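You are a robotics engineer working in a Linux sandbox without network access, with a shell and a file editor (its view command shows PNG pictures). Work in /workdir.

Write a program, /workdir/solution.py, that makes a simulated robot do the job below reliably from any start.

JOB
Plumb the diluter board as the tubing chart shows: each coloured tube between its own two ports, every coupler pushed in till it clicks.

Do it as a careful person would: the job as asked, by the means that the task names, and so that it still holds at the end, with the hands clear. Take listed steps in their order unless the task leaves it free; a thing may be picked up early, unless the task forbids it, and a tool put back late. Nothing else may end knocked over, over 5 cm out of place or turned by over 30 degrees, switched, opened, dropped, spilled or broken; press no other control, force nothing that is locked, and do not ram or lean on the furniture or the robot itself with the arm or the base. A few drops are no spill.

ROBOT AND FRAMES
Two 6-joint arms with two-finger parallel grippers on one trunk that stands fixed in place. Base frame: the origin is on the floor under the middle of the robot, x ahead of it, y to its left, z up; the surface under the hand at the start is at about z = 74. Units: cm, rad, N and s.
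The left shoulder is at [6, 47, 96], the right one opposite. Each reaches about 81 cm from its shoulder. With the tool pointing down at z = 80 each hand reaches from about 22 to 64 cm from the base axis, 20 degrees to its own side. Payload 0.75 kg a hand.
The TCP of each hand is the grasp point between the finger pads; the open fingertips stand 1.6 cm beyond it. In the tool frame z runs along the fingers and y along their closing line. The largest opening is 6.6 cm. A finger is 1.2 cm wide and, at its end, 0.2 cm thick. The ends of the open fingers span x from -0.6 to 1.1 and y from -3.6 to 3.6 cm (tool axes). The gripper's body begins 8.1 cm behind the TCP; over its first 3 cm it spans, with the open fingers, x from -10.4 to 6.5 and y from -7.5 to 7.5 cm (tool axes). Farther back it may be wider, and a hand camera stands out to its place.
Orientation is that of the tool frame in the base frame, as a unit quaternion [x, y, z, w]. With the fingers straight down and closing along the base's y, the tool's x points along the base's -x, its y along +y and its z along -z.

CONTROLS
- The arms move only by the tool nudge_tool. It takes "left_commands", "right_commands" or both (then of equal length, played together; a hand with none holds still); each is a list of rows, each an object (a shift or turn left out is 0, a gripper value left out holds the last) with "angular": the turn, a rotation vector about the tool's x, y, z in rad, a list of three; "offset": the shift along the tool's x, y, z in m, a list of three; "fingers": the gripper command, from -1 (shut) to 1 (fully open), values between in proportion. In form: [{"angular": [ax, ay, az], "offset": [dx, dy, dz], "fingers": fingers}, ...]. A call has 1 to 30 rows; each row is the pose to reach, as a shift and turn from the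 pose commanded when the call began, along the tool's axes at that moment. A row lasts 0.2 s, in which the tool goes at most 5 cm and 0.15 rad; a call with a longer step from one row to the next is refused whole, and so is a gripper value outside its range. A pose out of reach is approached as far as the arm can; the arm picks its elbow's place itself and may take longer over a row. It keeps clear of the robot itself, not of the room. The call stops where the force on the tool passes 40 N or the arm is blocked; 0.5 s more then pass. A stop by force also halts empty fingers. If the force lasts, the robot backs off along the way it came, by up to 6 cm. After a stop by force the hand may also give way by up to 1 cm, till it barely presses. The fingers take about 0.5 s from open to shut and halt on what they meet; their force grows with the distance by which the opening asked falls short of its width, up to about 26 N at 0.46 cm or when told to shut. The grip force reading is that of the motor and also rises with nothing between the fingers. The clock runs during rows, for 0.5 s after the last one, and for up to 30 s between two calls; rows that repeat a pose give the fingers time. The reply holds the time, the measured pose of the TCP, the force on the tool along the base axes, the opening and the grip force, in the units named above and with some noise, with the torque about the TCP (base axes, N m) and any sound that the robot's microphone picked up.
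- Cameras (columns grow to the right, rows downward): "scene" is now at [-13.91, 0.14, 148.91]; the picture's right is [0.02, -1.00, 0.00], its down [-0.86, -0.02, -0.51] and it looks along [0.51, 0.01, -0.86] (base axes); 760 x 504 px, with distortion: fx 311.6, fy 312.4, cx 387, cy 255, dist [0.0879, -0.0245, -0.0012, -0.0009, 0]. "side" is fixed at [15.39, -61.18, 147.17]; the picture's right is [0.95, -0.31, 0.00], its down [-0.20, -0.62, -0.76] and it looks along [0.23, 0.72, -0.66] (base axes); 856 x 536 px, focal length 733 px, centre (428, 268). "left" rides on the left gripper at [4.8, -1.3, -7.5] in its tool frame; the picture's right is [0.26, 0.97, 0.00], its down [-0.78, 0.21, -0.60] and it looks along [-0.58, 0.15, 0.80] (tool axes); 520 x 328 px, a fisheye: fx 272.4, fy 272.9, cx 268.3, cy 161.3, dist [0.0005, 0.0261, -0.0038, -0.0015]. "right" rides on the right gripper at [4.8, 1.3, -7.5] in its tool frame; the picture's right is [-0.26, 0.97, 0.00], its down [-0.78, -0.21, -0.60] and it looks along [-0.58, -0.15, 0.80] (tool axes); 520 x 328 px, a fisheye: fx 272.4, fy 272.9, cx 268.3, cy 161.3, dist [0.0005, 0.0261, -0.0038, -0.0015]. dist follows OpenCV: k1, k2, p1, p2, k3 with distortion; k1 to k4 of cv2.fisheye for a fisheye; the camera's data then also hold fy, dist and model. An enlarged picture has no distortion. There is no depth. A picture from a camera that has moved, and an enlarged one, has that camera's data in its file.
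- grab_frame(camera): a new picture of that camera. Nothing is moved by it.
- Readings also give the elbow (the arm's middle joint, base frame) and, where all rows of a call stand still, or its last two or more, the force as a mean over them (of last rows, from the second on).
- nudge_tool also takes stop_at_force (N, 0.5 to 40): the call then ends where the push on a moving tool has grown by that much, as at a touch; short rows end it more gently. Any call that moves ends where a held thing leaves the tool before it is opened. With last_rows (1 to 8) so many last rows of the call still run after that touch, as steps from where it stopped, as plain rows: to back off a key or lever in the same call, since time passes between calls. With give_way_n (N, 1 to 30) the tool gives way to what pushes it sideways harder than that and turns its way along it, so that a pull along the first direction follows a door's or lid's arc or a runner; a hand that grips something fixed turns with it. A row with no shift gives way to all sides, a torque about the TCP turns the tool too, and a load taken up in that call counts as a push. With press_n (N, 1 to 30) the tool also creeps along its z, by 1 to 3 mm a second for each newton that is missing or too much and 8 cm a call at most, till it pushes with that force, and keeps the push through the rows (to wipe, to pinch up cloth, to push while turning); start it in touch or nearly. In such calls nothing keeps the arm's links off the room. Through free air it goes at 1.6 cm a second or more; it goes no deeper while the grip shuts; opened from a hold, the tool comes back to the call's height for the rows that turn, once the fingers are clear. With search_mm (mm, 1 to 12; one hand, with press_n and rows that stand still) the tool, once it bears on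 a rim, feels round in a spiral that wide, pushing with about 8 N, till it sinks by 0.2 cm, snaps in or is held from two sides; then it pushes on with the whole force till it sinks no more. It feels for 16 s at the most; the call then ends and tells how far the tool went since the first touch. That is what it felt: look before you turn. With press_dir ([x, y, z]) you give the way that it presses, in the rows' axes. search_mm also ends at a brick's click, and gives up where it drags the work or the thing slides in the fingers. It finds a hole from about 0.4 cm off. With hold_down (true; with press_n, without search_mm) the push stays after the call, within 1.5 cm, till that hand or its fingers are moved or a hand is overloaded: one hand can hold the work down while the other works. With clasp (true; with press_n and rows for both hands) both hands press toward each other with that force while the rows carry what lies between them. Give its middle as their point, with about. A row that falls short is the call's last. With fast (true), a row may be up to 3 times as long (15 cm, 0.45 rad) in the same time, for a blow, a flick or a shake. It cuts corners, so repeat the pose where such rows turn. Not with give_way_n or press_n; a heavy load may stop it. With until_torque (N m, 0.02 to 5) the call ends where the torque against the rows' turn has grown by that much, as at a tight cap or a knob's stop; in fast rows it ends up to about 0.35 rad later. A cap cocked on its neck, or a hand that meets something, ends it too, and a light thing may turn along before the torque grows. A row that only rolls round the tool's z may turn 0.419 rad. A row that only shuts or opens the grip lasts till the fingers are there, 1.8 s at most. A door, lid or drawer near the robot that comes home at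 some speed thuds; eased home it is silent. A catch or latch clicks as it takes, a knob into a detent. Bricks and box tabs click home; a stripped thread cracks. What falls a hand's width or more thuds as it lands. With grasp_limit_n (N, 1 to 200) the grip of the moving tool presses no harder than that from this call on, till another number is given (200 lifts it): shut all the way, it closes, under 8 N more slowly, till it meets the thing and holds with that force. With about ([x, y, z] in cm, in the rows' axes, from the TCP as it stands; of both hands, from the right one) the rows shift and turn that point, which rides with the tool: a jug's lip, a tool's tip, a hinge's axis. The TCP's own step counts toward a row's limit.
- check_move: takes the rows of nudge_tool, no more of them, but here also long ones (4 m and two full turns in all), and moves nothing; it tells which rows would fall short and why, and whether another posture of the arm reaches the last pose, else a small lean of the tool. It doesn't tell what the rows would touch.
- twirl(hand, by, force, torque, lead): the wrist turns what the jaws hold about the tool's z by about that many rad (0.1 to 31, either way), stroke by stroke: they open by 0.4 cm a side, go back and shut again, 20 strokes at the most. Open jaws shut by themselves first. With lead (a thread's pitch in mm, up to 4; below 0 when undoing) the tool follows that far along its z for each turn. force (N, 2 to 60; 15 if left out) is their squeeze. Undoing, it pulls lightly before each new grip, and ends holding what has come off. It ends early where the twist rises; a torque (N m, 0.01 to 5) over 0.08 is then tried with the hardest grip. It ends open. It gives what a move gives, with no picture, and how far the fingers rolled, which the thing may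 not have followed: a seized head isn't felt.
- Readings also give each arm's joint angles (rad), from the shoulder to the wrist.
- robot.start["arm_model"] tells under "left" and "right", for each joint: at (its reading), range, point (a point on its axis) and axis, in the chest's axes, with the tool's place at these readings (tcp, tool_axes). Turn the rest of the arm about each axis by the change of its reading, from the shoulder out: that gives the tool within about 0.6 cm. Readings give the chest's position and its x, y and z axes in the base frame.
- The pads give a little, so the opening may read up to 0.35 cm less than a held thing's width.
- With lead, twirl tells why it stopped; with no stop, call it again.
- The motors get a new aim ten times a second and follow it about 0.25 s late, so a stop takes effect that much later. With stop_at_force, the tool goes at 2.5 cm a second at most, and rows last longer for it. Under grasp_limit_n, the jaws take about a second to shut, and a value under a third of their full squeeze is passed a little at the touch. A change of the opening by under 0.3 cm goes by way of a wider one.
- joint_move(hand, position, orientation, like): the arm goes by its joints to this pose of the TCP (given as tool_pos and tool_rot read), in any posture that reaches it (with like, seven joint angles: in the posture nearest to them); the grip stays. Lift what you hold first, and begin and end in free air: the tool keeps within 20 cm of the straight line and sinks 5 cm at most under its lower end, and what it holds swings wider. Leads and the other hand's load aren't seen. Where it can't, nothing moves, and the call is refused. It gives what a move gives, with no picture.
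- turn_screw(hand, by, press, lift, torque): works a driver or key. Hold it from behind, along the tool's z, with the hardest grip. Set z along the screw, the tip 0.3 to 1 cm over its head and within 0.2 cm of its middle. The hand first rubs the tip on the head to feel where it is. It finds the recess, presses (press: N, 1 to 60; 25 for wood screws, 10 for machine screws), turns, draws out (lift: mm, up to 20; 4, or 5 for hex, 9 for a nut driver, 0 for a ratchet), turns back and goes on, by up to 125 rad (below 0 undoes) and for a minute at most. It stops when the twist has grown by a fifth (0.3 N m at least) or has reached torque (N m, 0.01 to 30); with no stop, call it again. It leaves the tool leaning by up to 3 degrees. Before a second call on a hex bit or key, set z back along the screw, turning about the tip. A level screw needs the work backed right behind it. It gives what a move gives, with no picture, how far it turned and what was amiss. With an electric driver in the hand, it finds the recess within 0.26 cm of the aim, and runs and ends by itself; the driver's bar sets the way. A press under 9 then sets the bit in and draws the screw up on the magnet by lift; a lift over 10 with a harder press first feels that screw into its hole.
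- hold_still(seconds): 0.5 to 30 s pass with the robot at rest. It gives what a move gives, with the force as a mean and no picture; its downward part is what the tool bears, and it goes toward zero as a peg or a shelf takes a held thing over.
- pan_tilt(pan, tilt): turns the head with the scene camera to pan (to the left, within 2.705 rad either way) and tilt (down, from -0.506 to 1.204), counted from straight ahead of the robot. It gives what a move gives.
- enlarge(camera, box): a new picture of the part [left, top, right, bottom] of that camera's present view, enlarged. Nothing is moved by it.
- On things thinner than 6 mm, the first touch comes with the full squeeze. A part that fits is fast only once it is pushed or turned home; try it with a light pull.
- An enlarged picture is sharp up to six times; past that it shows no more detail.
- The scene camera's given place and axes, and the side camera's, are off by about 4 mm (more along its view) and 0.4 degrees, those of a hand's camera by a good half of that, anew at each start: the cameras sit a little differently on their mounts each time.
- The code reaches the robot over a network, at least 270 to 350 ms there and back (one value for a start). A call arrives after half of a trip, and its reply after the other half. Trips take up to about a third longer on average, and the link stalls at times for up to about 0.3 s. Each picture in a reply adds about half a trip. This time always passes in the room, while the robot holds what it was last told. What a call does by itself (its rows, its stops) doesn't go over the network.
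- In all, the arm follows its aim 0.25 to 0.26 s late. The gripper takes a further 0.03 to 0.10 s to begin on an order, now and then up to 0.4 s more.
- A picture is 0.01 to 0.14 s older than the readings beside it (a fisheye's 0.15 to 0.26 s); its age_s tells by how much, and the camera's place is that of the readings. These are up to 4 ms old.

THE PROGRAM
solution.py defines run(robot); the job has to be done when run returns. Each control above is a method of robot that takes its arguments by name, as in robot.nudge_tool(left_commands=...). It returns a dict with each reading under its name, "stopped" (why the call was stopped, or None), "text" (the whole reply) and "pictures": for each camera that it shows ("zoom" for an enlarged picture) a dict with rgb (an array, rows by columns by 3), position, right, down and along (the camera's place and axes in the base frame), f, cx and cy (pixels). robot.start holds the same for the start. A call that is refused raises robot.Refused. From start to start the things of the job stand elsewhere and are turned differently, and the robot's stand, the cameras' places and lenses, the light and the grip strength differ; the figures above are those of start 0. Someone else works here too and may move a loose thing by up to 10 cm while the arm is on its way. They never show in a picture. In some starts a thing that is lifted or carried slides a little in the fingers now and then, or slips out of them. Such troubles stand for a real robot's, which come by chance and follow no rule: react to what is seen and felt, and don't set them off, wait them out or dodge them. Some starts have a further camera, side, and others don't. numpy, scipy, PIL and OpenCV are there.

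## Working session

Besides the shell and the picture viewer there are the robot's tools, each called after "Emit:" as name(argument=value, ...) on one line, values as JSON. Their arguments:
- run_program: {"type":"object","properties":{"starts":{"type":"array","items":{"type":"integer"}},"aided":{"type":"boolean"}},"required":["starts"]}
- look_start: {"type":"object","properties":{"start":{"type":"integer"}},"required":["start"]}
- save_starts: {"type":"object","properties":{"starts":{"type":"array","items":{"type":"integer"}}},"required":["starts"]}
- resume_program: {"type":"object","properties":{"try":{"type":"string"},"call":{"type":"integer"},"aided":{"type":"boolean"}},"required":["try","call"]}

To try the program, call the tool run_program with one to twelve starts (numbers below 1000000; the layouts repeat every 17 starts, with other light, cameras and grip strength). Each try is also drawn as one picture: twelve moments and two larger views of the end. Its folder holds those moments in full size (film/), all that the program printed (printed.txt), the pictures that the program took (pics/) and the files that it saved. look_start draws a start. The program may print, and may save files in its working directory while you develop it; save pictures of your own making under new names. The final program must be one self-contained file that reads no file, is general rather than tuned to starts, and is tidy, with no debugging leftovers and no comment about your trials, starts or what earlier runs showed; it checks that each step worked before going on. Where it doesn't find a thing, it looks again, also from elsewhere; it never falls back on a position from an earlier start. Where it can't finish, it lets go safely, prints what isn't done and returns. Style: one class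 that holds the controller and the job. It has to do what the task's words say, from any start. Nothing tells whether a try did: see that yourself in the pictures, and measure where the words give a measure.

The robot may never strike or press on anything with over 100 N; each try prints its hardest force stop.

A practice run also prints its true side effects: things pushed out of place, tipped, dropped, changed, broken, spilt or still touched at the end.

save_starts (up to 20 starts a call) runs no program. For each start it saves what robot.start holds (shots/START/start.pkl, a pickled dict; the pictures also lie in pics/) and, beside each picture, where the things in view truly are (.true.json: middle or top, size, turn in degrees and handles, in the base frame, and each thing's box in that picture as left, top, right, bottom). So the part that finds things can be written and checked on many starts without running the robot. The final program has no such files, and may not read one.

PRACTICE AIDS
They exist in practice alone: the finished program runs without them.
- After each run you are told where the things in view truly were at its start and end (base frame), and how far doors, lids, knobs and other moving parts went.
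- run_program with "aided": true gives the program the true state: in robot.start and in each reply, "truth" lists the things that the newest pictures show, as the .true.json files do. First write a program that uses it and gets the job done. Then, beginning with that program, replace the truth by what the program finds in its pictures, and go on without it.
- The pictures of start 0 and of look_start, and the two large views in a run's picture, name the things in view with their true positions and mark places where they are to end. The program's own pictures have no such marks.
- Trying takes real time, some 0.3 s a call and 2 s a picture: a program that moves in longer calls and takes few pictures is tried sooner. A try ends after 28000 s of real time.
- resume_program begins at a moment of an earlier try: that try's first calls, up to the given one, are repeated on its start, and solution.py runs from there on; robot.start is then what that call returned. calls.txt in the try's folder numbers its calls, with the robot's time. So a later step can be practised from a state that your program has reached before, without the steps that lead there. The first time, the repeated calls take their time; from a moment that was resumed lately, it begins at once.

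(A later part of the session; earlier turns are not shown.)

Emit:
run_program(starts=[204,205,206,207,208,209,210,211,212,213,214,215])

```text
start 204: the program ran to its end; ended at 724 s after 322 calls; force stops 0; side effects: none; picture: runs/028_start204/film.png
truly, at the start (base frame, cm): black tube middle [24.9, 11.6, 74.3]; black coupler middle [25.8, 30.6, 74.7], turned -3.0 degrees; black coupler middle [23.7, -7.3, 74.7], turned -3.0 degrees; blue tube middle [28.3, 4.3, 74.3]; blue coupler middle [27.8, 19.3, 74.7], turned 1.0 degrees; blue coupler middle [28.6, -10.7, 74.7], turned 1.0 degrees; green tube middle [32.4, 15.4, 74.4]; green coupler middle [34.0, 28.8, 74.7], turned -7.0 degrees; green coupler middle [30.6, 2.0, 74.7], turned -7.0 degrees; red tube middle [38.2, -5.2, 74.4]; red coupler middle [35.9, 7.1, 74.7], turned 10.0 degrees; red coupler middle [40.4, -17.5, 74.7], turned 10.0 degrees; yellow tube middle [40.1, 10.0, 74.4]; yellow coupler middle [39.7, 22.5, 74.7], turned 1.0 degrees; yellow coupler middle [40.3, -2.5, 74.7], turned 1.0 degrees
truly, at the end (base frame, cm): black tube middle [50.3, -2.7, 87.1]; black coupler middle [46.6, 8.5, 78.7], turned -55.0 degrees; black coupler middle [54.2, -13.0, 78.7], turned 111.0 degrees; blue tube middle [55.3, 18.2, 86.3]; blue coupler middle [54.2, 25.0, 78.7], turned -66.0 degrees; blue coupler middle [55.8, 12.0, 78.7], turned -168.0 degrees; green tube middle [51.7, 0.9, 85.8]; green coupler middle [46.6, 2.0, 78.7], turned -57.0 degrees; green coupler middle [55.8, 0.0, 78.7], turned -125.0 degrees; red tube middle [47.3, 21.0, 85.5]; red coupler middle [47.8, 25.0, 78.7], turned -88.0 degrees; red coupler middle [46.6, 18.0, 78.7], turned -128.0 degrees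; yellow tube middle [47.6, -9.9, 85.5]; yellow coupler middle [46.6, -6.0, 78.7], turned -8.0 degrees; yellow coupler middle [47.8, -13.0, 78.7], turned -115.0 degrees; thumb nut middle [41.7, -47.8, 82.8], turned -90.0 degrees
All ten couplers clicked home.

start 205: the program ran to its end; ended at 834 s after 372 calls; force stops 0; side effects: none; picture: runs/028_start205/film.png
truly, at the start (base frame, cm): black tube middle [30.9, -5.6, 74.3]; black coupler middle [29.5, 13.4, 74.7], turned 4.0 degrees; black coupler middle [31.9, -24.6, 74.7], turned 4.0 degrees; blue tube middle [33.0, -1.4, 74.3]; blue coupler middle [33.2, 13.6, 74.7], turned -1.0 degrees; blue coupler middle [32.6, -16.4, 74.7], turned -1.0 degrees; green tube middle [37.0, 5.9, 74.4]; green coupler middle [37.4, 19.4, 74.7], turned -2.0 degrees; green coupler middle [36.4, -7.6, 74.7], turned -2.0 degrees; red tube middle [38.4, -6.3, 74.4]; red coupler middle [39.1, 6.2, 74.7], turned -4.0 degrees; red coupler middle [37.4, -18.8, 74.7], turned -4.0 degrees; yellow tube middle [43.6, 11.1, 74.4]; yellow coupler middle [44.5, 23.6, 74.7], turned -5.0 degrees; yellow coupler middle [42.5, -1.3, 74.7], turned -5.0 degrees; crusted mirror middle [57.5, -40.0, 76.0], turned -90.0 degrees
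truly, at the end (base frame, cm): black tube middle [55.6, -6.8, 87.2]; black coupler middle [51.6, 3.5, 78.7], turned 75.0 degrees; black coupler middle [59.2, -18.0, 78.7], turned -89.0 degrees; blue tube middle [60.2, 13.2, 86.4]; blue coupler middle [59.2, 20.0, 78.7], turned -56.0 degrees; blue coupler middle [60.8, 7.0, 78.7], turned 164.0 degrees; green tube middle [56.6, -4.1, 85.9]; green coupler middle [51.6, -3.0, 78.7], turned -55.0 degrees; green coupler middle [60.8, -5.0, 78.7], turned -102.0 degrees; red tube middle [52.6, 15.9, 85.5]; red coupler middle [52.8, 20.0, 78.7], turned -66.0 degrees; red coupler middle [51.6, 13.0, 78.7], turned -123.0 degrees; yellow tube middle [52.4, -13.9, 85.5]; yellow coupler middle [51.6, -11.0, 78.7], turned -19.0 degrees; yellow coupler middle [52.8, -18.0, 78.7], turned -68.0 degrees; thumb nut middle [46.7, -52.8, 82.8], turned -90.0 degrees
All ten couplers clicked home.

start 206: the program ran to its end; ended at 739 s after 338 calls; force stops 0; side effects: none; picture: runs/028_start206/film.png
truly, at the start (base frame, cm): black tube middle [26.7, 1.8, 74.3]; black coupler middle [29.1, 20.6, 74.7], turned -8.0 degrees; black coupler middle [23.9, -17.0, 74.7], turned -8.0 degrees; blue tube middle [28.8, -10.0, 74.3]; blue coupler middle [29.2, 5.0, 74.7], turned -2.0 degrees; blue coupler middle [28.2, -25.0, 74.7], turned -2.0 degrees; green tube middle [31.8, -1.9, 74.4]; green coupler middle [30.3, 11.6, 74.7], turned 5.0 degrees; green coupler middle [32.9, -15.3, 74.7], turned 5.0 degrees; red tube middle [35.2, -9.6, 74.4]; red coupler middle [36.3, 2.9, 74.7], turned -5.0 degrees; red coupler middle [34.0, -22.0, 74.7], turned -5.0 degrees; yellow tube middle [39.0, -0.1, 74.4];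 yellow coupler middle [37.1, 12.3, 74.7], turned 8.0 degrees; yellow coupler middle [40.7, -12.5, 74.7], turned 8.0 degrees; tubing chart middle [70.9, -3.9, 87.3], turned -89.0 degrees
truly, at the end (base frame, cm): black tube middle [50.7, -12.4, 87.2]; black coupler middle [46.6, -1.5, 78.7], turned -55.0 degrees; black coupler middle [54.2, -23.0, 78.7], turned -148.0 degrees; blue tube middle [55.3, 8.8, 86.4]; blue coupler middle [54.2, 15.0, 78.7], turned 26.0 degrees; blue coupler middle [55.8, 2.0, 78.7], turned -82.0 degrees; green tube middle [51.5, -9.2, 85.9]; green coupler middle [46.6, -8.0, 78.7], turned -55.0 degrees; green coupler middle [55.8, -10.0, 78.7], turned -129.0 degrees; red tube middle [47.4, 11.1, 85.5]; red coupler middle [47.8, 15.0, 78.7], turned -76.0 degrees; red coupler middle [46.6, 8.0, 78.7], turned -126.0 degrees; yellow tube middle [47.4, -19.0, 85.5]; yellow coupler middle [46.6, -16.0, 78.7], turned -28.0 degrees; yellow coupler middle [47.8, -23.0, 78.7], turned -72.0 degrees; thumb nut middle [41.7, -57.8, 82.8], turned -90.0 degrees
All ten couplers clicked home.

start 207: the program ran to its end; ended at 964 s after 436 calls; force stops 0; side effects: none; picture: runs/028_start207/film.png
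truly, at the start (base frame, cm): black tube middle [28.6, 7.2, 74.3]; black coupler middle [28.1, 26.2, 74.7], turned 1.0 degrees; black coupler middle [28.7, -11.8, 74.7], turned 1.0 degrees; blue tube middle [32.4, -4.2, 74.3]; blue coupler middle [33.8, 10.8, 74.7], turned -6.0 degrees; blue coupler middle [30.8, -19.1, 74.7], turned -6.0 degrees; green tube middle [38.1, 10.2, 74.4]; green coupler middle [38.8, 23.6, 74.7], turned -4.0 degrees; green coupler middle [37.2, -3.3, 74.7], turned -4.0 degrees; red tube middle [43.8, -13.6, 74.4]; red coupler middle [42.3, -1.2, 74.7], turned 9.0 degrees; red coupler middle [43.7, -26.1, 74.7], turned -4.0 degrees; yellow tube middle [40.6, -2.6, 74.4]; yellow coupler middle [43.8, 9.5, 74.7], turned -15.0 degrees; yellow coupler middle [37.3, -14.6, 74.7], turned -15.0 degrees
truly, at the end (base frame, cm): black tube middle [55.8, -7.6, 87.2]; black coupler middle [51.6, 3.5, 78.7], turned -36.0 degrees; black coupler middle [59.2, -18.0, 78.7], turned 174.0 degrees; blue tube middle [60.1, 13.2, 86.4]; blue coupler middle [59.2, 20.0, 78.7], turned -56.0 degrees; blue coupler middle [60.8, 7.0, 78.7], turned 163.0 degrees; green tube middle [56.6, -4.1, 85.9]; green coupler middle [51.6, -3.0, 78.7], turned -54.0 degrees; green coupler middle [60.8, -5.0, 78.7], turned -112.0 degrees; red tube middle [52.4, 16.0, 85.5]; red coupler middle [52.8, 20.0, 78.7], turned -66.0 degrees; red coupler middle [51.6, 13.0, 78.7], turned -114.0 degrees; yellow tube middle [52.4, -13.9, 85.5]; yellow coupler middle [51.6, -11.0, 78.7], turned 13.0 degrees; yellow coupler middle [52.8, -18.0, 78.7], turned -66.0 degrees; thumb nut middle [46.7, -52.8, 82.8], turned -90.0 degrees
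All ten couplers clicked home.

start 208: the program ran to its end; ended at 922 s after 386 calls; force stops 0; side effects: none; picture: runs/028_start208/film.png
truly, at the start (base frame, cm): black tube middle [23.4, -1.1, 74.3]; black coupler middle [23.7, 17.9, 74.7], turned -1.0 degrees; black coupler middle [22.8, -20.1, 74.7], turned -1.0 degrees; blue tube middle [29.0, -3.5, 74.3]; blue coupler middle [27.3, 11.4, 74.7], turned 6.0 degrees; blue coupler middle [30.4, -18.4, 74.7], turned 6.0 degrees; green tube middle [30.2, 5.9, 74.4]; green coupler middle [28.1, 19.2, 74.7], turned 9.0 degrees; green coupler middle [32.1, -7.5, 74.7], turned 9.0 degrees; red tube middle [36.5, -5.4, 74.4]; red coupler middle [35.4, 7.1, 74.7], turned 5.0 degrees; red coupler middle [37.5, -17.8, 74.7], turned 5.0 degrees; yellow tube middle [40.1, 8.3, 74.4]; yellow coupler middle [41.4, 20.7, 74.7], turned -7.0 degrees; yellow coupler middle [38.6, -4.1, 74.7], turned -7.0 degrees; crusted mirror middle [52.5, -40.0, 76.0], turned -90.0 degrees
truly, at the end (base frame, cm): black tube middle [50.8, -6.9, 87.2]; black coupler middle [46.6, 3.5, 78.7], turned 64.0 degrees; black coupler middle [54.2, -18.0, 78.7], turned -81.0 degrees; blue tube middle [55.0, 13.0, 86.3]; blue coupler middle [54.2, 20.0, 78.7], turned -59.0 degrees; blue coupler middle [55.8, 7.0, 78.7], turned 171.0 degrees; green tube middle [51.6, -4.0, 85.9]; green coupler middle [46.6, -3.0, 78.7], turned -56.0 degrees; green coupler middle [55.8, -5.0, 78.7], turned -96.0 degrees; red tube middle [47.3, 16.0, 85.5]; red coupler middle [47.8, 20.0, 78.7], turned -80.0 degrees; red coupler middle [46.6, 13.0, 78.7], turned -120.0 degrees; yellow tube middle [47.3, -13.9, 85.5]; yellow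 coupler middle [46.6, -11.0, 78.7], turned -26.0 degrees; yellow coupler middle [47.8, -18.0, 78.7], turned -61.0 degrees; thumb nut middle [41.7, -52.8, 82.8], turned -90.0 degrees
All ten couplers clicked home.

start 209: the program ran to its end; ended at 906 s after 370 calls; force stops 0; side effects: none; picture: runs/028_start209/film.png
truly, at the start (base frame, cm): black tube middle [30.0, 1.5, 74.3]; black coupler middle [30.6, 20.5, 74.7], turned -2.0 degrees; black coupler middle [29.0, -17.4, 74.7], turned -2.0 degrees; blue tube middle [36.7, -10.4, 74.3]; blue coupler middle [33.0, 4.2, 74.7], turned 14.0 degrees; blue coupler middle [40.2, -25.0, 74.7], turned 14.0 degrees; green tube middle [35.8, 10.7, 74.4]; green coupler middle [35.3, 24.2, 74.7], turned 2.0 degrees; green coupler middle [36.1, -2.8, 74.7], turned 2.0 degrees; red tube middle [40.6, -4.9, 74.4]; red coupler middle [40.8, 7.6, 74.7], turned -1.0 degrees; red coupler middle [40.2, -17.4, 74.7], turned -1.0 degrees; yellow tube middle [43.3, 9.0, 74.4]; yellow coupler middle [41.4, 21.3, 74.7], turned 9.0 degrees; yellow coupler middle [45.1, -3.4, 74.7], turned 9.0 degrees
truly, at the end (base frame, cm): black tube middle [55.8, -6.9, 87.2]; black coupler middle [51.6, 3.5, 78.7], turned 35.0 degrees; black coupler middle [59.2, -18.0, 78.7], turned -88.0 degrees; blue tube middle [60.1, 13.1, 86.4]; blue coupler middle [59.2, 20.0, 78.7], turned -49.0 degrees; blue coupler middle [60.8, 7.0, 78.7], turned 159.0 degrees; green tube middle [56.6, -4.2, 85.9]; green coupler middle [51.6, -3.0, 78.7], turned -54.0 degrees; green coupler middle [60.8, -5.1, 78.7], turned -109.0 degrees; red tube middle [52.4, 16.0, 85.5]; red coupler middle [52.8, 20.0, 78.7], turned -65.0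 degrees; red coupler middle [51.6, 13.0, 78.7], turned -117.0 degrees; yellow tube middle [52.5, -13.9, 85.5]; yellow coupler middle [51.6, -11.0, 78.7], turned -15.0 degrees; yellow coupler middle [52.8, -18.0, 78.7], turned -68.0 degrees; thumb nut middle [46.7, -52.8, 82.8], turned -90.0 degrees
All ten couplers clicked home.

start 210: the program ran to its end; ended at 837 s after 376 calls; force stops 0; side effects: none; picture: runs/028_start210/film.png
truly, at the start (base frame, cm): black tube middle [22.7, -1.5, 74.3]; black coupler middle [22.3, 17.4, 74.7], turned 1.0 degrees; black coupler middle [22.8, -20.6, 74.7], turned 1.0 degrees; blue tube middle [28.1, 1.5, 74.3]; blue coupler middle [26.2, 16.4, 74.7], turned 6.0 degrees; blue coupler middle [29.6, -13.4, 74.7], turned 6.0 degrees; green tube middle [32.4, 15.4, 74.4]; green coupler middle [33.3, 28.8, 74.7], turned -4.0 degrees; green coupler middle [31.3, 1.9, 74.7], turned -4.0 degrees; red tube middle [36.6, 0.4, 74.4]; red coupler middle [36.4, 12.9, 74.7], turned 0.0 degrees; red coupler middle [36.6, -12.1, 74.7], turned 0.0 degrees; yellow tube middle [39.0, 16.2, 74.4]; yellow coupler middle [39.5, 28.7, 74.7], turned -2.0 degrees; yellow coupler middle [38.4, 3.7, 74.7], turned -2.0 degrees
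truly, at the end (base frame, cm): black tube middle [50.8, -2.0, 87.3]; black coupler middle [46.6, 8.5, 78.7], turned 10.0 degrees; black coupler middle [54.2, -13.0, 78.7], turned -82.0 degrees; blue tube middle [55.1, 18.2, 86.4]; blue coupler middle [54.2, 25.0, 78.7], turned -69.0 degrees; blue coupler middle [55.8, 12.0, 78.7], turned -171.0 degrees; green tube middle [51.5, 0.8, 85.9]; green coupler middle [46.6, 2.0, 78.7], turned -66.0 degrees; green coupler middle [55.8, 0.0, 78.7], turned -123.0 degrees; red tube middle [47.3, 21.0, 85.5]; red coupler middle [47.8, 25.0, 78.7], turned -90.0 degrees; red coupler middle [46.6, 18.0, 78.7], turned -119.0 degrees; yellow tube middle [47.5, -8.9, 85.5]; yellow coupler middle [46.6, -6.0, 78.7], turned -42.0 degrees; yellow coupler middle [47.8, -13.0, 78.7], turned -57.0 degrees; thumb nut middle [41.7, -47.8, 82.8], turned -90.0 degrees
All ten couplers clicked home.

start 211: the program ran to its end; ended at 701 s after 309 calls; force stops 0; side effects: none; picture: runs/028_start211/film.png
truly, at the start (base frame, cm): black tube middle [24.9, -0.2, 74.3]; black coupler middle [24.9, 18.8, 74.7], turned -1.0 degrees; black coupler middle [24.5, -19.2, 74.7], turned -1.0 degrees; blue tube middle [40.2, -12.6, 74.3]; blue coupler middle [41.3, 2.4, 74.7], turned -6.0 degrees; blue coupler middle [39.1, -27.6, 74.7], turned -4.0 degrees; green tube middle [34.5, 11.6, 74.6]; green coupler middle [39.1, 24.3, 74.7], turned -22.0 degrees; green coupler middle [29.3, -0.9, 74.7], turned 159.0 degrees; red tube middle [35.2, -9.5, 74.4]; red coupler middle [35.8, 3.0, 74.7], turned -3.0 degrees; red coupler middle [34.5, -22.0, 74.7], turned -3.0 degrees; yellow tube middle [34.9, 11.7, 74.4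]; yellow coupler middle [31.7, 23.8, 74.7], turned 15.0 degrees; yellow coupler middle [37.9, -0.4, 74.7], turned 14.0 degrees; tubing chart middle [75.1, -0.2, 87.3], turned -91.0 degrees
truly, at the end (base frame, cm): black tube middle [50.8, -6.9, 87.2]; black coupler middle [46.6, 3.5, 78.7], turned 31.0 degrees; black coupler middle [54.2, -18.0, 78.7], turned -84.0 degrees; blue tube middle [55.2, 13.9, 86.4]; blue coupler middle [54.2, 20.0, 78.7], turned 48.0 degrees; blue coupler middle [55.8, 7.0, 78.7], turned -90.0 degrees; green tube middle [51.2, -4.6, 85.8]; green coupler middle [46.6, -2.9, 78.7], turned 26.0 degrees; green coupler middle [55.8, -5.0, 78.7], turned 143.0 degrees; red tube middle [47.2, 16.0, 85.5]; red coupler middle [47.8, 20.0, 78.7], turned -84.0 degrees; red coupler middle [46.5, 13.0, 78.7], turned -107.0 degrees; yellow tube middle [47.6, -14.8, 85.5]; yellow coupler middle [46.6, -11.0, 78.7], turned -7.0 degrees; yellow coupler middle [47.8, -18.0, 78.7], turned -112.0 degrees; thumb nut middle [41.7, -52.8, 82.8], turned -90.0 degrees
All ten couplers clicked home.

start 212: the program ran to its end; ended at 998 s after 430 calls; force stops 0; side effects: none; picture: runs/028_start212/film.png
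truly, at the start (base frame, cm): black tube middle [28.6, -6.7, 74.3]; black coupler middle [29.2, 12.3, 74.7], turned -2.0 degrees; black coupler middle [27.7, -25.7, 74.7], turned -2.0 degrees; blue tube middle [35.2, -12.6, 74.3]; blue coupler middle [32.5, 2.2, 74.7], turned 10.0 degrees; blue coupler middle [37.7, -27.4, 74.7], turned 10.0 degrees; green tube middle [40.6, 6.8, 74.4]; green coupler middle [44.3, 19.8, 74.7], turned -17.0 degrees; green coupler middle [36.6, -6.1, 74.7], turned -16.0 degrees; red tube middle [40.9, -7.4, 74.6]; red coupler middle [36.4, 4.3, 74.7], turned 9.0 degrees; red coupler middle [44.8, -19.3, 74.7], turned 17.0 degrees; yellow tube middle [43.2, 0.1, 74.6]; yellow coupler middle [40.1, 12.2, 74.7], turned 3.0 degrees; yellow coupler middle [46.0, -12.1, 74.7], turned 13.0 degrees; crusted mirror middle [57.5, -45.0, 76.0], turned -90.0 degrees
truly, at the end (base frame, cm): black tube middle [55.6, -11.9, 87.2]; black coupler middle [51.6, -1.5, 78.7], turned 80.0 degrees; black coupler middle [59.2, -23.0, 78.7], turned -89.0 degrees; blue tube middle [60.1, 8.0, 86.3]; blue coupler middle [59.2, 15.0, 78.7], turned -47.0 degrees; blue coupler middle [60.8, 2.0, 78.7], turned 148.0 degrees; green tube middle [57.3, -8.0, 85.3]; green coupler middle [60.8, -10.0, 78.7], turned 88.0 degrees; green coupler middle [51.6, -8.0, 78.7], turned -79.0 degrees; red tube middle [51.9, 11.1, 85.4]; red coupler middle [52.8, 15.0, 78.7], turned 113.0 degrees; red coupler middle [51.6, 8.0, 78.7], turned 37.0 degrees; yellow tube middle [52.2, -19.8, 85.5]; yellow coupler middle [51.6, -16.0, 78.7], turned -126.0 degrees; yellow coupler middle [52.8, -23.0, 78.7], turned -40.0 degrees; thumb nut middle [46.7, -57.8, 82.8], turned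 -90.0 degrees
All ten couplers clicked home.

start 213: the program ran to its end; ended at 788 s after 367 calls; force stops 0; side effects: none; picture: runs/028_start213/film.png
truly, at the start (base frame, cm): black tube middle [29.3, 6.5, 74.3]; black coupler middle [29.2, 25.5, 74.7], turned 0.0 degrees; black coupler middle [29.1, -12.5, 74.7], turned 0.0 degrees; blue tube middle [33.0, -0.7, 74.3]; blue coupler middle [31.9, 14.3, 74.7], turned 4.0 degrees; blue coupler middle [33.8, -15.7, 74.7], turned 4.0 degrees; green tube middle [37.4, 10.2, 74.4]; green coupler middle [38.1, 23.7, 74.7], turned -4.0 degrees; green coupler middle [36.5, -3.2, 74.7], turned -4.0 degrees; red tube middle [41.8, -4.6, 74.4]; red coupler middle [39.4, 7.6, 74.7], turned 9.0 degrees; red coupler middle [44.3, -16.9, 74.7], turned 12.0 degrees; yellow tube middle [43.9, 9.2, 74.4]; yellow coupler middle [42.2, 21.6, 74.7], turned 5.0 degrees; yellow coupler middle [46.2, -3.1, 74.7], turned 12.0 degrees; crusted mirror middle [57.5, -35.0, 76.0], turned -90.0 degrees
truly, at the end (base frame, cm): black tube middle [55.9, -2.3, 87.3]; black coupler middle [51.6, 8.5, 78.7], turned -60.0 degrees; black coupler middle [59.2, -13.0, 78.7], turned -132.0 degrees; blue tube middle [60.2, 18.1, 86.3]; blue coupler middle [59.2, 25.0, 78.7], turned -52.0 degrees; blue coupler middle [60.8, 12.0, 78.7], turned 168.0 degrees; green tube middle [56.7, 0.9, 85.8]; green coupler middle [51.6, 2.0, 78.7], turned -57.0 degrees; green coupler middle [60.8, 0.0, 78.7], turned -141.0 degrees; red tube middle [52.3, 21.0, 85.5]; red coupler middle [52.8, 25.0, 78.7], turned -71.0 degrees; red coupler middle [51.6, 18.0, 78.7], turned -110.0 degrees; yellow tube middle [52.7, -10.0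, 85.5]; yellow coupler middle [51.6, -6.0, 78.7], turned 2.0 degrees; yellow coupler middle [52.8, -13.0, 78.7], turned -121.0 degrees; thumb nut middle [46.7, -47.8, 82.8], turned -90.0 degrees
All ten couplers clicked home.

start 214: the program ran to its end; ended at 869 s after 383 calls; force stops 0; side effects: none; picture: runs/028_start214/film.png
truly, at the start (base frame, cm): black tube middle [28.1, -2.3, 74.3]; black coupler middle [28.2, 16.7, 74.7], turned -1.0 degrees; black coupler middle [27.7, -21.3, 74.7], turned -1.0 degrees; blue tube middle [32.4, 2.4, 74.3]; blue coupler middle [32.6, 17.4, 74.7], turned -1.0 degrees; blue coupler middle [32.0, -12.6, 74.7], turned -1.0 degrees; green tube middle [39.5, 10.6, 74.4]; green coupler middle [41.3, 24.0, 74.7], turned -8.0 degrees; green coupler middle [37.4, -2.7, 74.7], turned -8.0 degrees; red tube middle [40.2, -7.5, 74.4]; red coupler middle [40.6, 4.9, 74.7], turned -2.0 degrees; red coupler middle [39.7, -20.0, 74.7], turned -2.0 degrees; yellow tube middle [44.6, 2.7, 74.4]; yellow coupler middle [44.7, 15.2, 74.7], turned 0.0 degrees; yellow coupler middle [44.5, -9.8, 74.7], turned 0.0 degrees
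truly, at the end (base frame, cm): black tube middle [55.6, -6.9, 87.2]; black coupler middle [51.6, 3.5, 78.7], turned 104.0 degrees; black coupler middle [59.2, -18.0, 78.7], turned -92.0 degrees; blue tube middle [60.2, 13.0, 86.3]; blue coupler middle [59.2, 20.0, 78.7], turned -51.0 degrees; blue coupler middle [60.8, 7.0, 78.7], turned 162.0 degrees; green tube middle [56.5, -4.0, 85.9]; green coupler middle [51.6, -3.0, 78.7], turned -54.0 degrees; green coupler middle [60.8, -5.0, 78.7], turned -120.0 degrees; red tube middle [52.6, 16.0, 85.5]; red coupler middle [52.8, 20.0, 78.7], turned -61.0 degrees; red coupler middle [51.6, 13.0, 78.7], turned -130.0 degrees; yellow tube middle [52.5, -14.0, 85.5]; yellow coupler middle [51.6, -11.0, 78.7], turned -30.0 degrees; yellow coupler middle [52.8, -18.0, 78.7], turned -71.0 degrees; thumb nut middle [46.7, -52.8, 82.8], turned -90.0 degrees
All ten couplers clicked home.

start 215: the program ran to its end; ended at 988 s after 393 calls; force stops 0; side effects: none; picture: runs/028_start215/film.png
truly, at the start (base frame, cm): black tube middle [42.4, -10.1, 74.3]; black coupler middle [46.1, 8.5, 74.7], turned -10.0 degrees; black coupler middle [38.4, -28.7, 74.7], turned -11.0 degrees; blue tube middle [30.2, -10.3, 74.3]; blue coupler middle [32.4, 4.6, 74.7], turned -9.0 degrees; blue coupler middle [27.8, -25.1, 74.7], turned -9.0 degrees; green tube middle [35.9, 1.3, 74.4]; green coupler middle [35.2, 14.8, 74.7], turned 2.0 degrees; green coupler middle [36.3, -12.2, 74.7], turned 2.0 degrees; red tube middle [39.3, -8.3, 74.4]; red coupler middle [41.1, 4.1, 74.7], turned -9.0 degrees; red coupler middle [37.3, -20.6, 74.7], turned -9.0 degrees; yellow tube middle [44.3, 3.9, 74.7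]; yellow coupler middle [42.4, 16.3, 74.7], turned 6.0 degrees; yellow coupler middle [46.3, -8.4, 74.7], turned 3.0 degrees; crusted mirror middle [57.5, -40.0, 76.0], turned -90.0 degrees
truly, at the end (base frame, cm): black tube middle [56.0, -6.7, 87.2]; black coupler middle [51.6, 3.5, 78.7], turned 42.0 degrees; black coupler middle [59.2, -18.0, 78.7], turned -78.0 degrees; blue tube middle [60.0, 13.1, 86.3]; blue coupler middle [59.2, 20.0, 78.7], turned -44.0 degrees; blue coupler middle [60.8, 7.0, 78.7], turned 159.0 degrees; green tube middle [56.6, -4.3, 85.8]; green coupler middle [51.6, -3.0, 78.7], turned -53.0 degrees; green coupler middle [60.8, -5.0, 78.7], turned -176.0 degrees; red tube middle [52.4, 16.0, 85.5]; red coupler middle [52.8, 20.0, 78.7], turned -63.0 degrees; red coupler middle [51.6, 13.0, 78.7], turned -150.0 degrees; yellow tube middle [52.5, -13.9, 85.5]; yellow coupler middle [51.6, -11.0, 78.7], turned -28.0 degrees; yellow coupler middle [52.8, -18.0, 78.7], turned -66.0 degrees; thumb nut middle [46.7, -52.8, 82.8], turned -90.0 degrees
All ten couplers clicked home.
```

```bash
cd /workdir && md5sum solution.py && ls runs | tail -14 && ls runs/028_start211 && for d in runs/028_*; do echo "$d $(cat $d/printed.txt | tr '\n' ' ') snaps=$(grep -c snap $d/calls.txt) left=$(grep -c 'left the tool' $d/calls.txt) thud=$(grep -c thud $d/calls.txt)"; done; head -c 1500 runs/028_start211/calls.txt
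```

```text
c25bdd7517674a346e0388a20fd2a295  solution.py
027_start128
027_start129
028_start204
028_start205
028_start206
028_start207
028_start208
028_start209
028_start210
028_start211
028_start212
028_start213
028_start214
028_start215
calls.txt
film
film.png
pics
printed.txt
solution.py
runs/028_start204 All ten couplers clicked home.  snaps=0 left=0 thud=0
runs/028_start205 All ten couplers clicked home.  snaps=0 left=0 thud=0
runs/028_start206 All ten couplers clicked home.  snaps=0 left=0 thud=0
runs/028_start207 All ten couplers clicked home.  snaps=0 left=0 thud=0
runs/028_start208 All ten couplers clicked home.  snaps=0 left=0 thud=0
runs/028_start209 All ten couplers clicked home.  snaps=0 left=0 thud=0
runs/028_start210 All ten couplers clicked home.  snaps=0 left=0 thud=0
runs/028_start211 All ten couplers clicked home.  snaps=0 left=0 thud=0
runs/028_start212 All ten couplers clicked home.  snaps=0 left=0 thud=0
runs/028_start213 All ten couplers clicked home.  snaps=0 left=0 thud=0
runs/028_start214 All ten couplers clicked home.  snaps=0 left=0 thud=0
runs/028_start215 All ten couplers clicked home.  snaps=0 left=0 thud=0
1 0.9 s joint_move
2 5.5 s nudge_tool
3 6.5 s joint_move
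4 11.8 s nudge_tool
5 13.3 s pan_tilt
6 13.6 s grab_frame
7 14.0 s enlarge
8 14.8 s enlarge
9 16.2 s joint_move
10 22.0 s nudge_tool
11 22.3 s enlarge
12 22.9 s enlarge
13 29.1 s nudge_tool
14 30.1 s joint_move
15 35.9 s nudge_tool
16 36.2 s enlarge
17 36.8 s enlarge
18 42.9 s nudge_tool
19 43.2 s enlarge
20 53.5 s joint_move
21 59.1 s nudge_tool
22 59.5 s enlarge
23 63.1 s nudge_tool
24 63.4 s enlarge
25 66.0 s nudge_tool
26 68.0 s nudge_tool
27 68.3 s enlarge
28 69.9 s nudge_tool
29 76.8 s nudge_tool
30 80.4 s nudge_tool
31 80.7 s enlarge
32 83.6 s nudge_tool
33 84.0 s enlarge
34 86.2 s nudge_tool
35 88.2 s nudge_tool
36 90.3 s nudge_tool
37 92.3 s nudge_tool
38 92.6 s enlarge
39 94.8 s nudge_tool
40 96.9 s nudge_tool
41 98.9 s nudge_tool
42 100.9 s nudge_tool
43 101.2 s enlarge
44 103.8 s nudge_tool
45 104.2 s enlarge
46 106.8 s nudge_tool
47 107.9 s joint_move
48 109.1 s nudge_tool
49 110.3 s nudge_tool
50 111.9 s nudge_tool
51 118.1 s nudge_tool
52 118.5 s enlarge
53 121.4 s joint_move
54 126.5 s nudge_tool
55 126.8 s enlarge
56 130.3 s nudge_tool
57 130.7 s enlarge
58 133.2 s nudge_tool
59 133.5 s enlarge
60 135.9 s nudge_tool
61 136.2 s enlarge
62 137.8 s nudge_tool
63 141.6 s nudge_tool
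64 141.9 s enlarge
65 144.6 s nudge_tool
66 145.0 s enlarge
67 147.2 s nudge_tool
68 147.5 s enlarge
69 150.2 s nudge_tool
70 150.5 s enlarge
71 153.1 s nudge_tool
72 154.3 s nudge_tool
73 155.5 s nudge_tool
74 157.3 s nudge_tool
```

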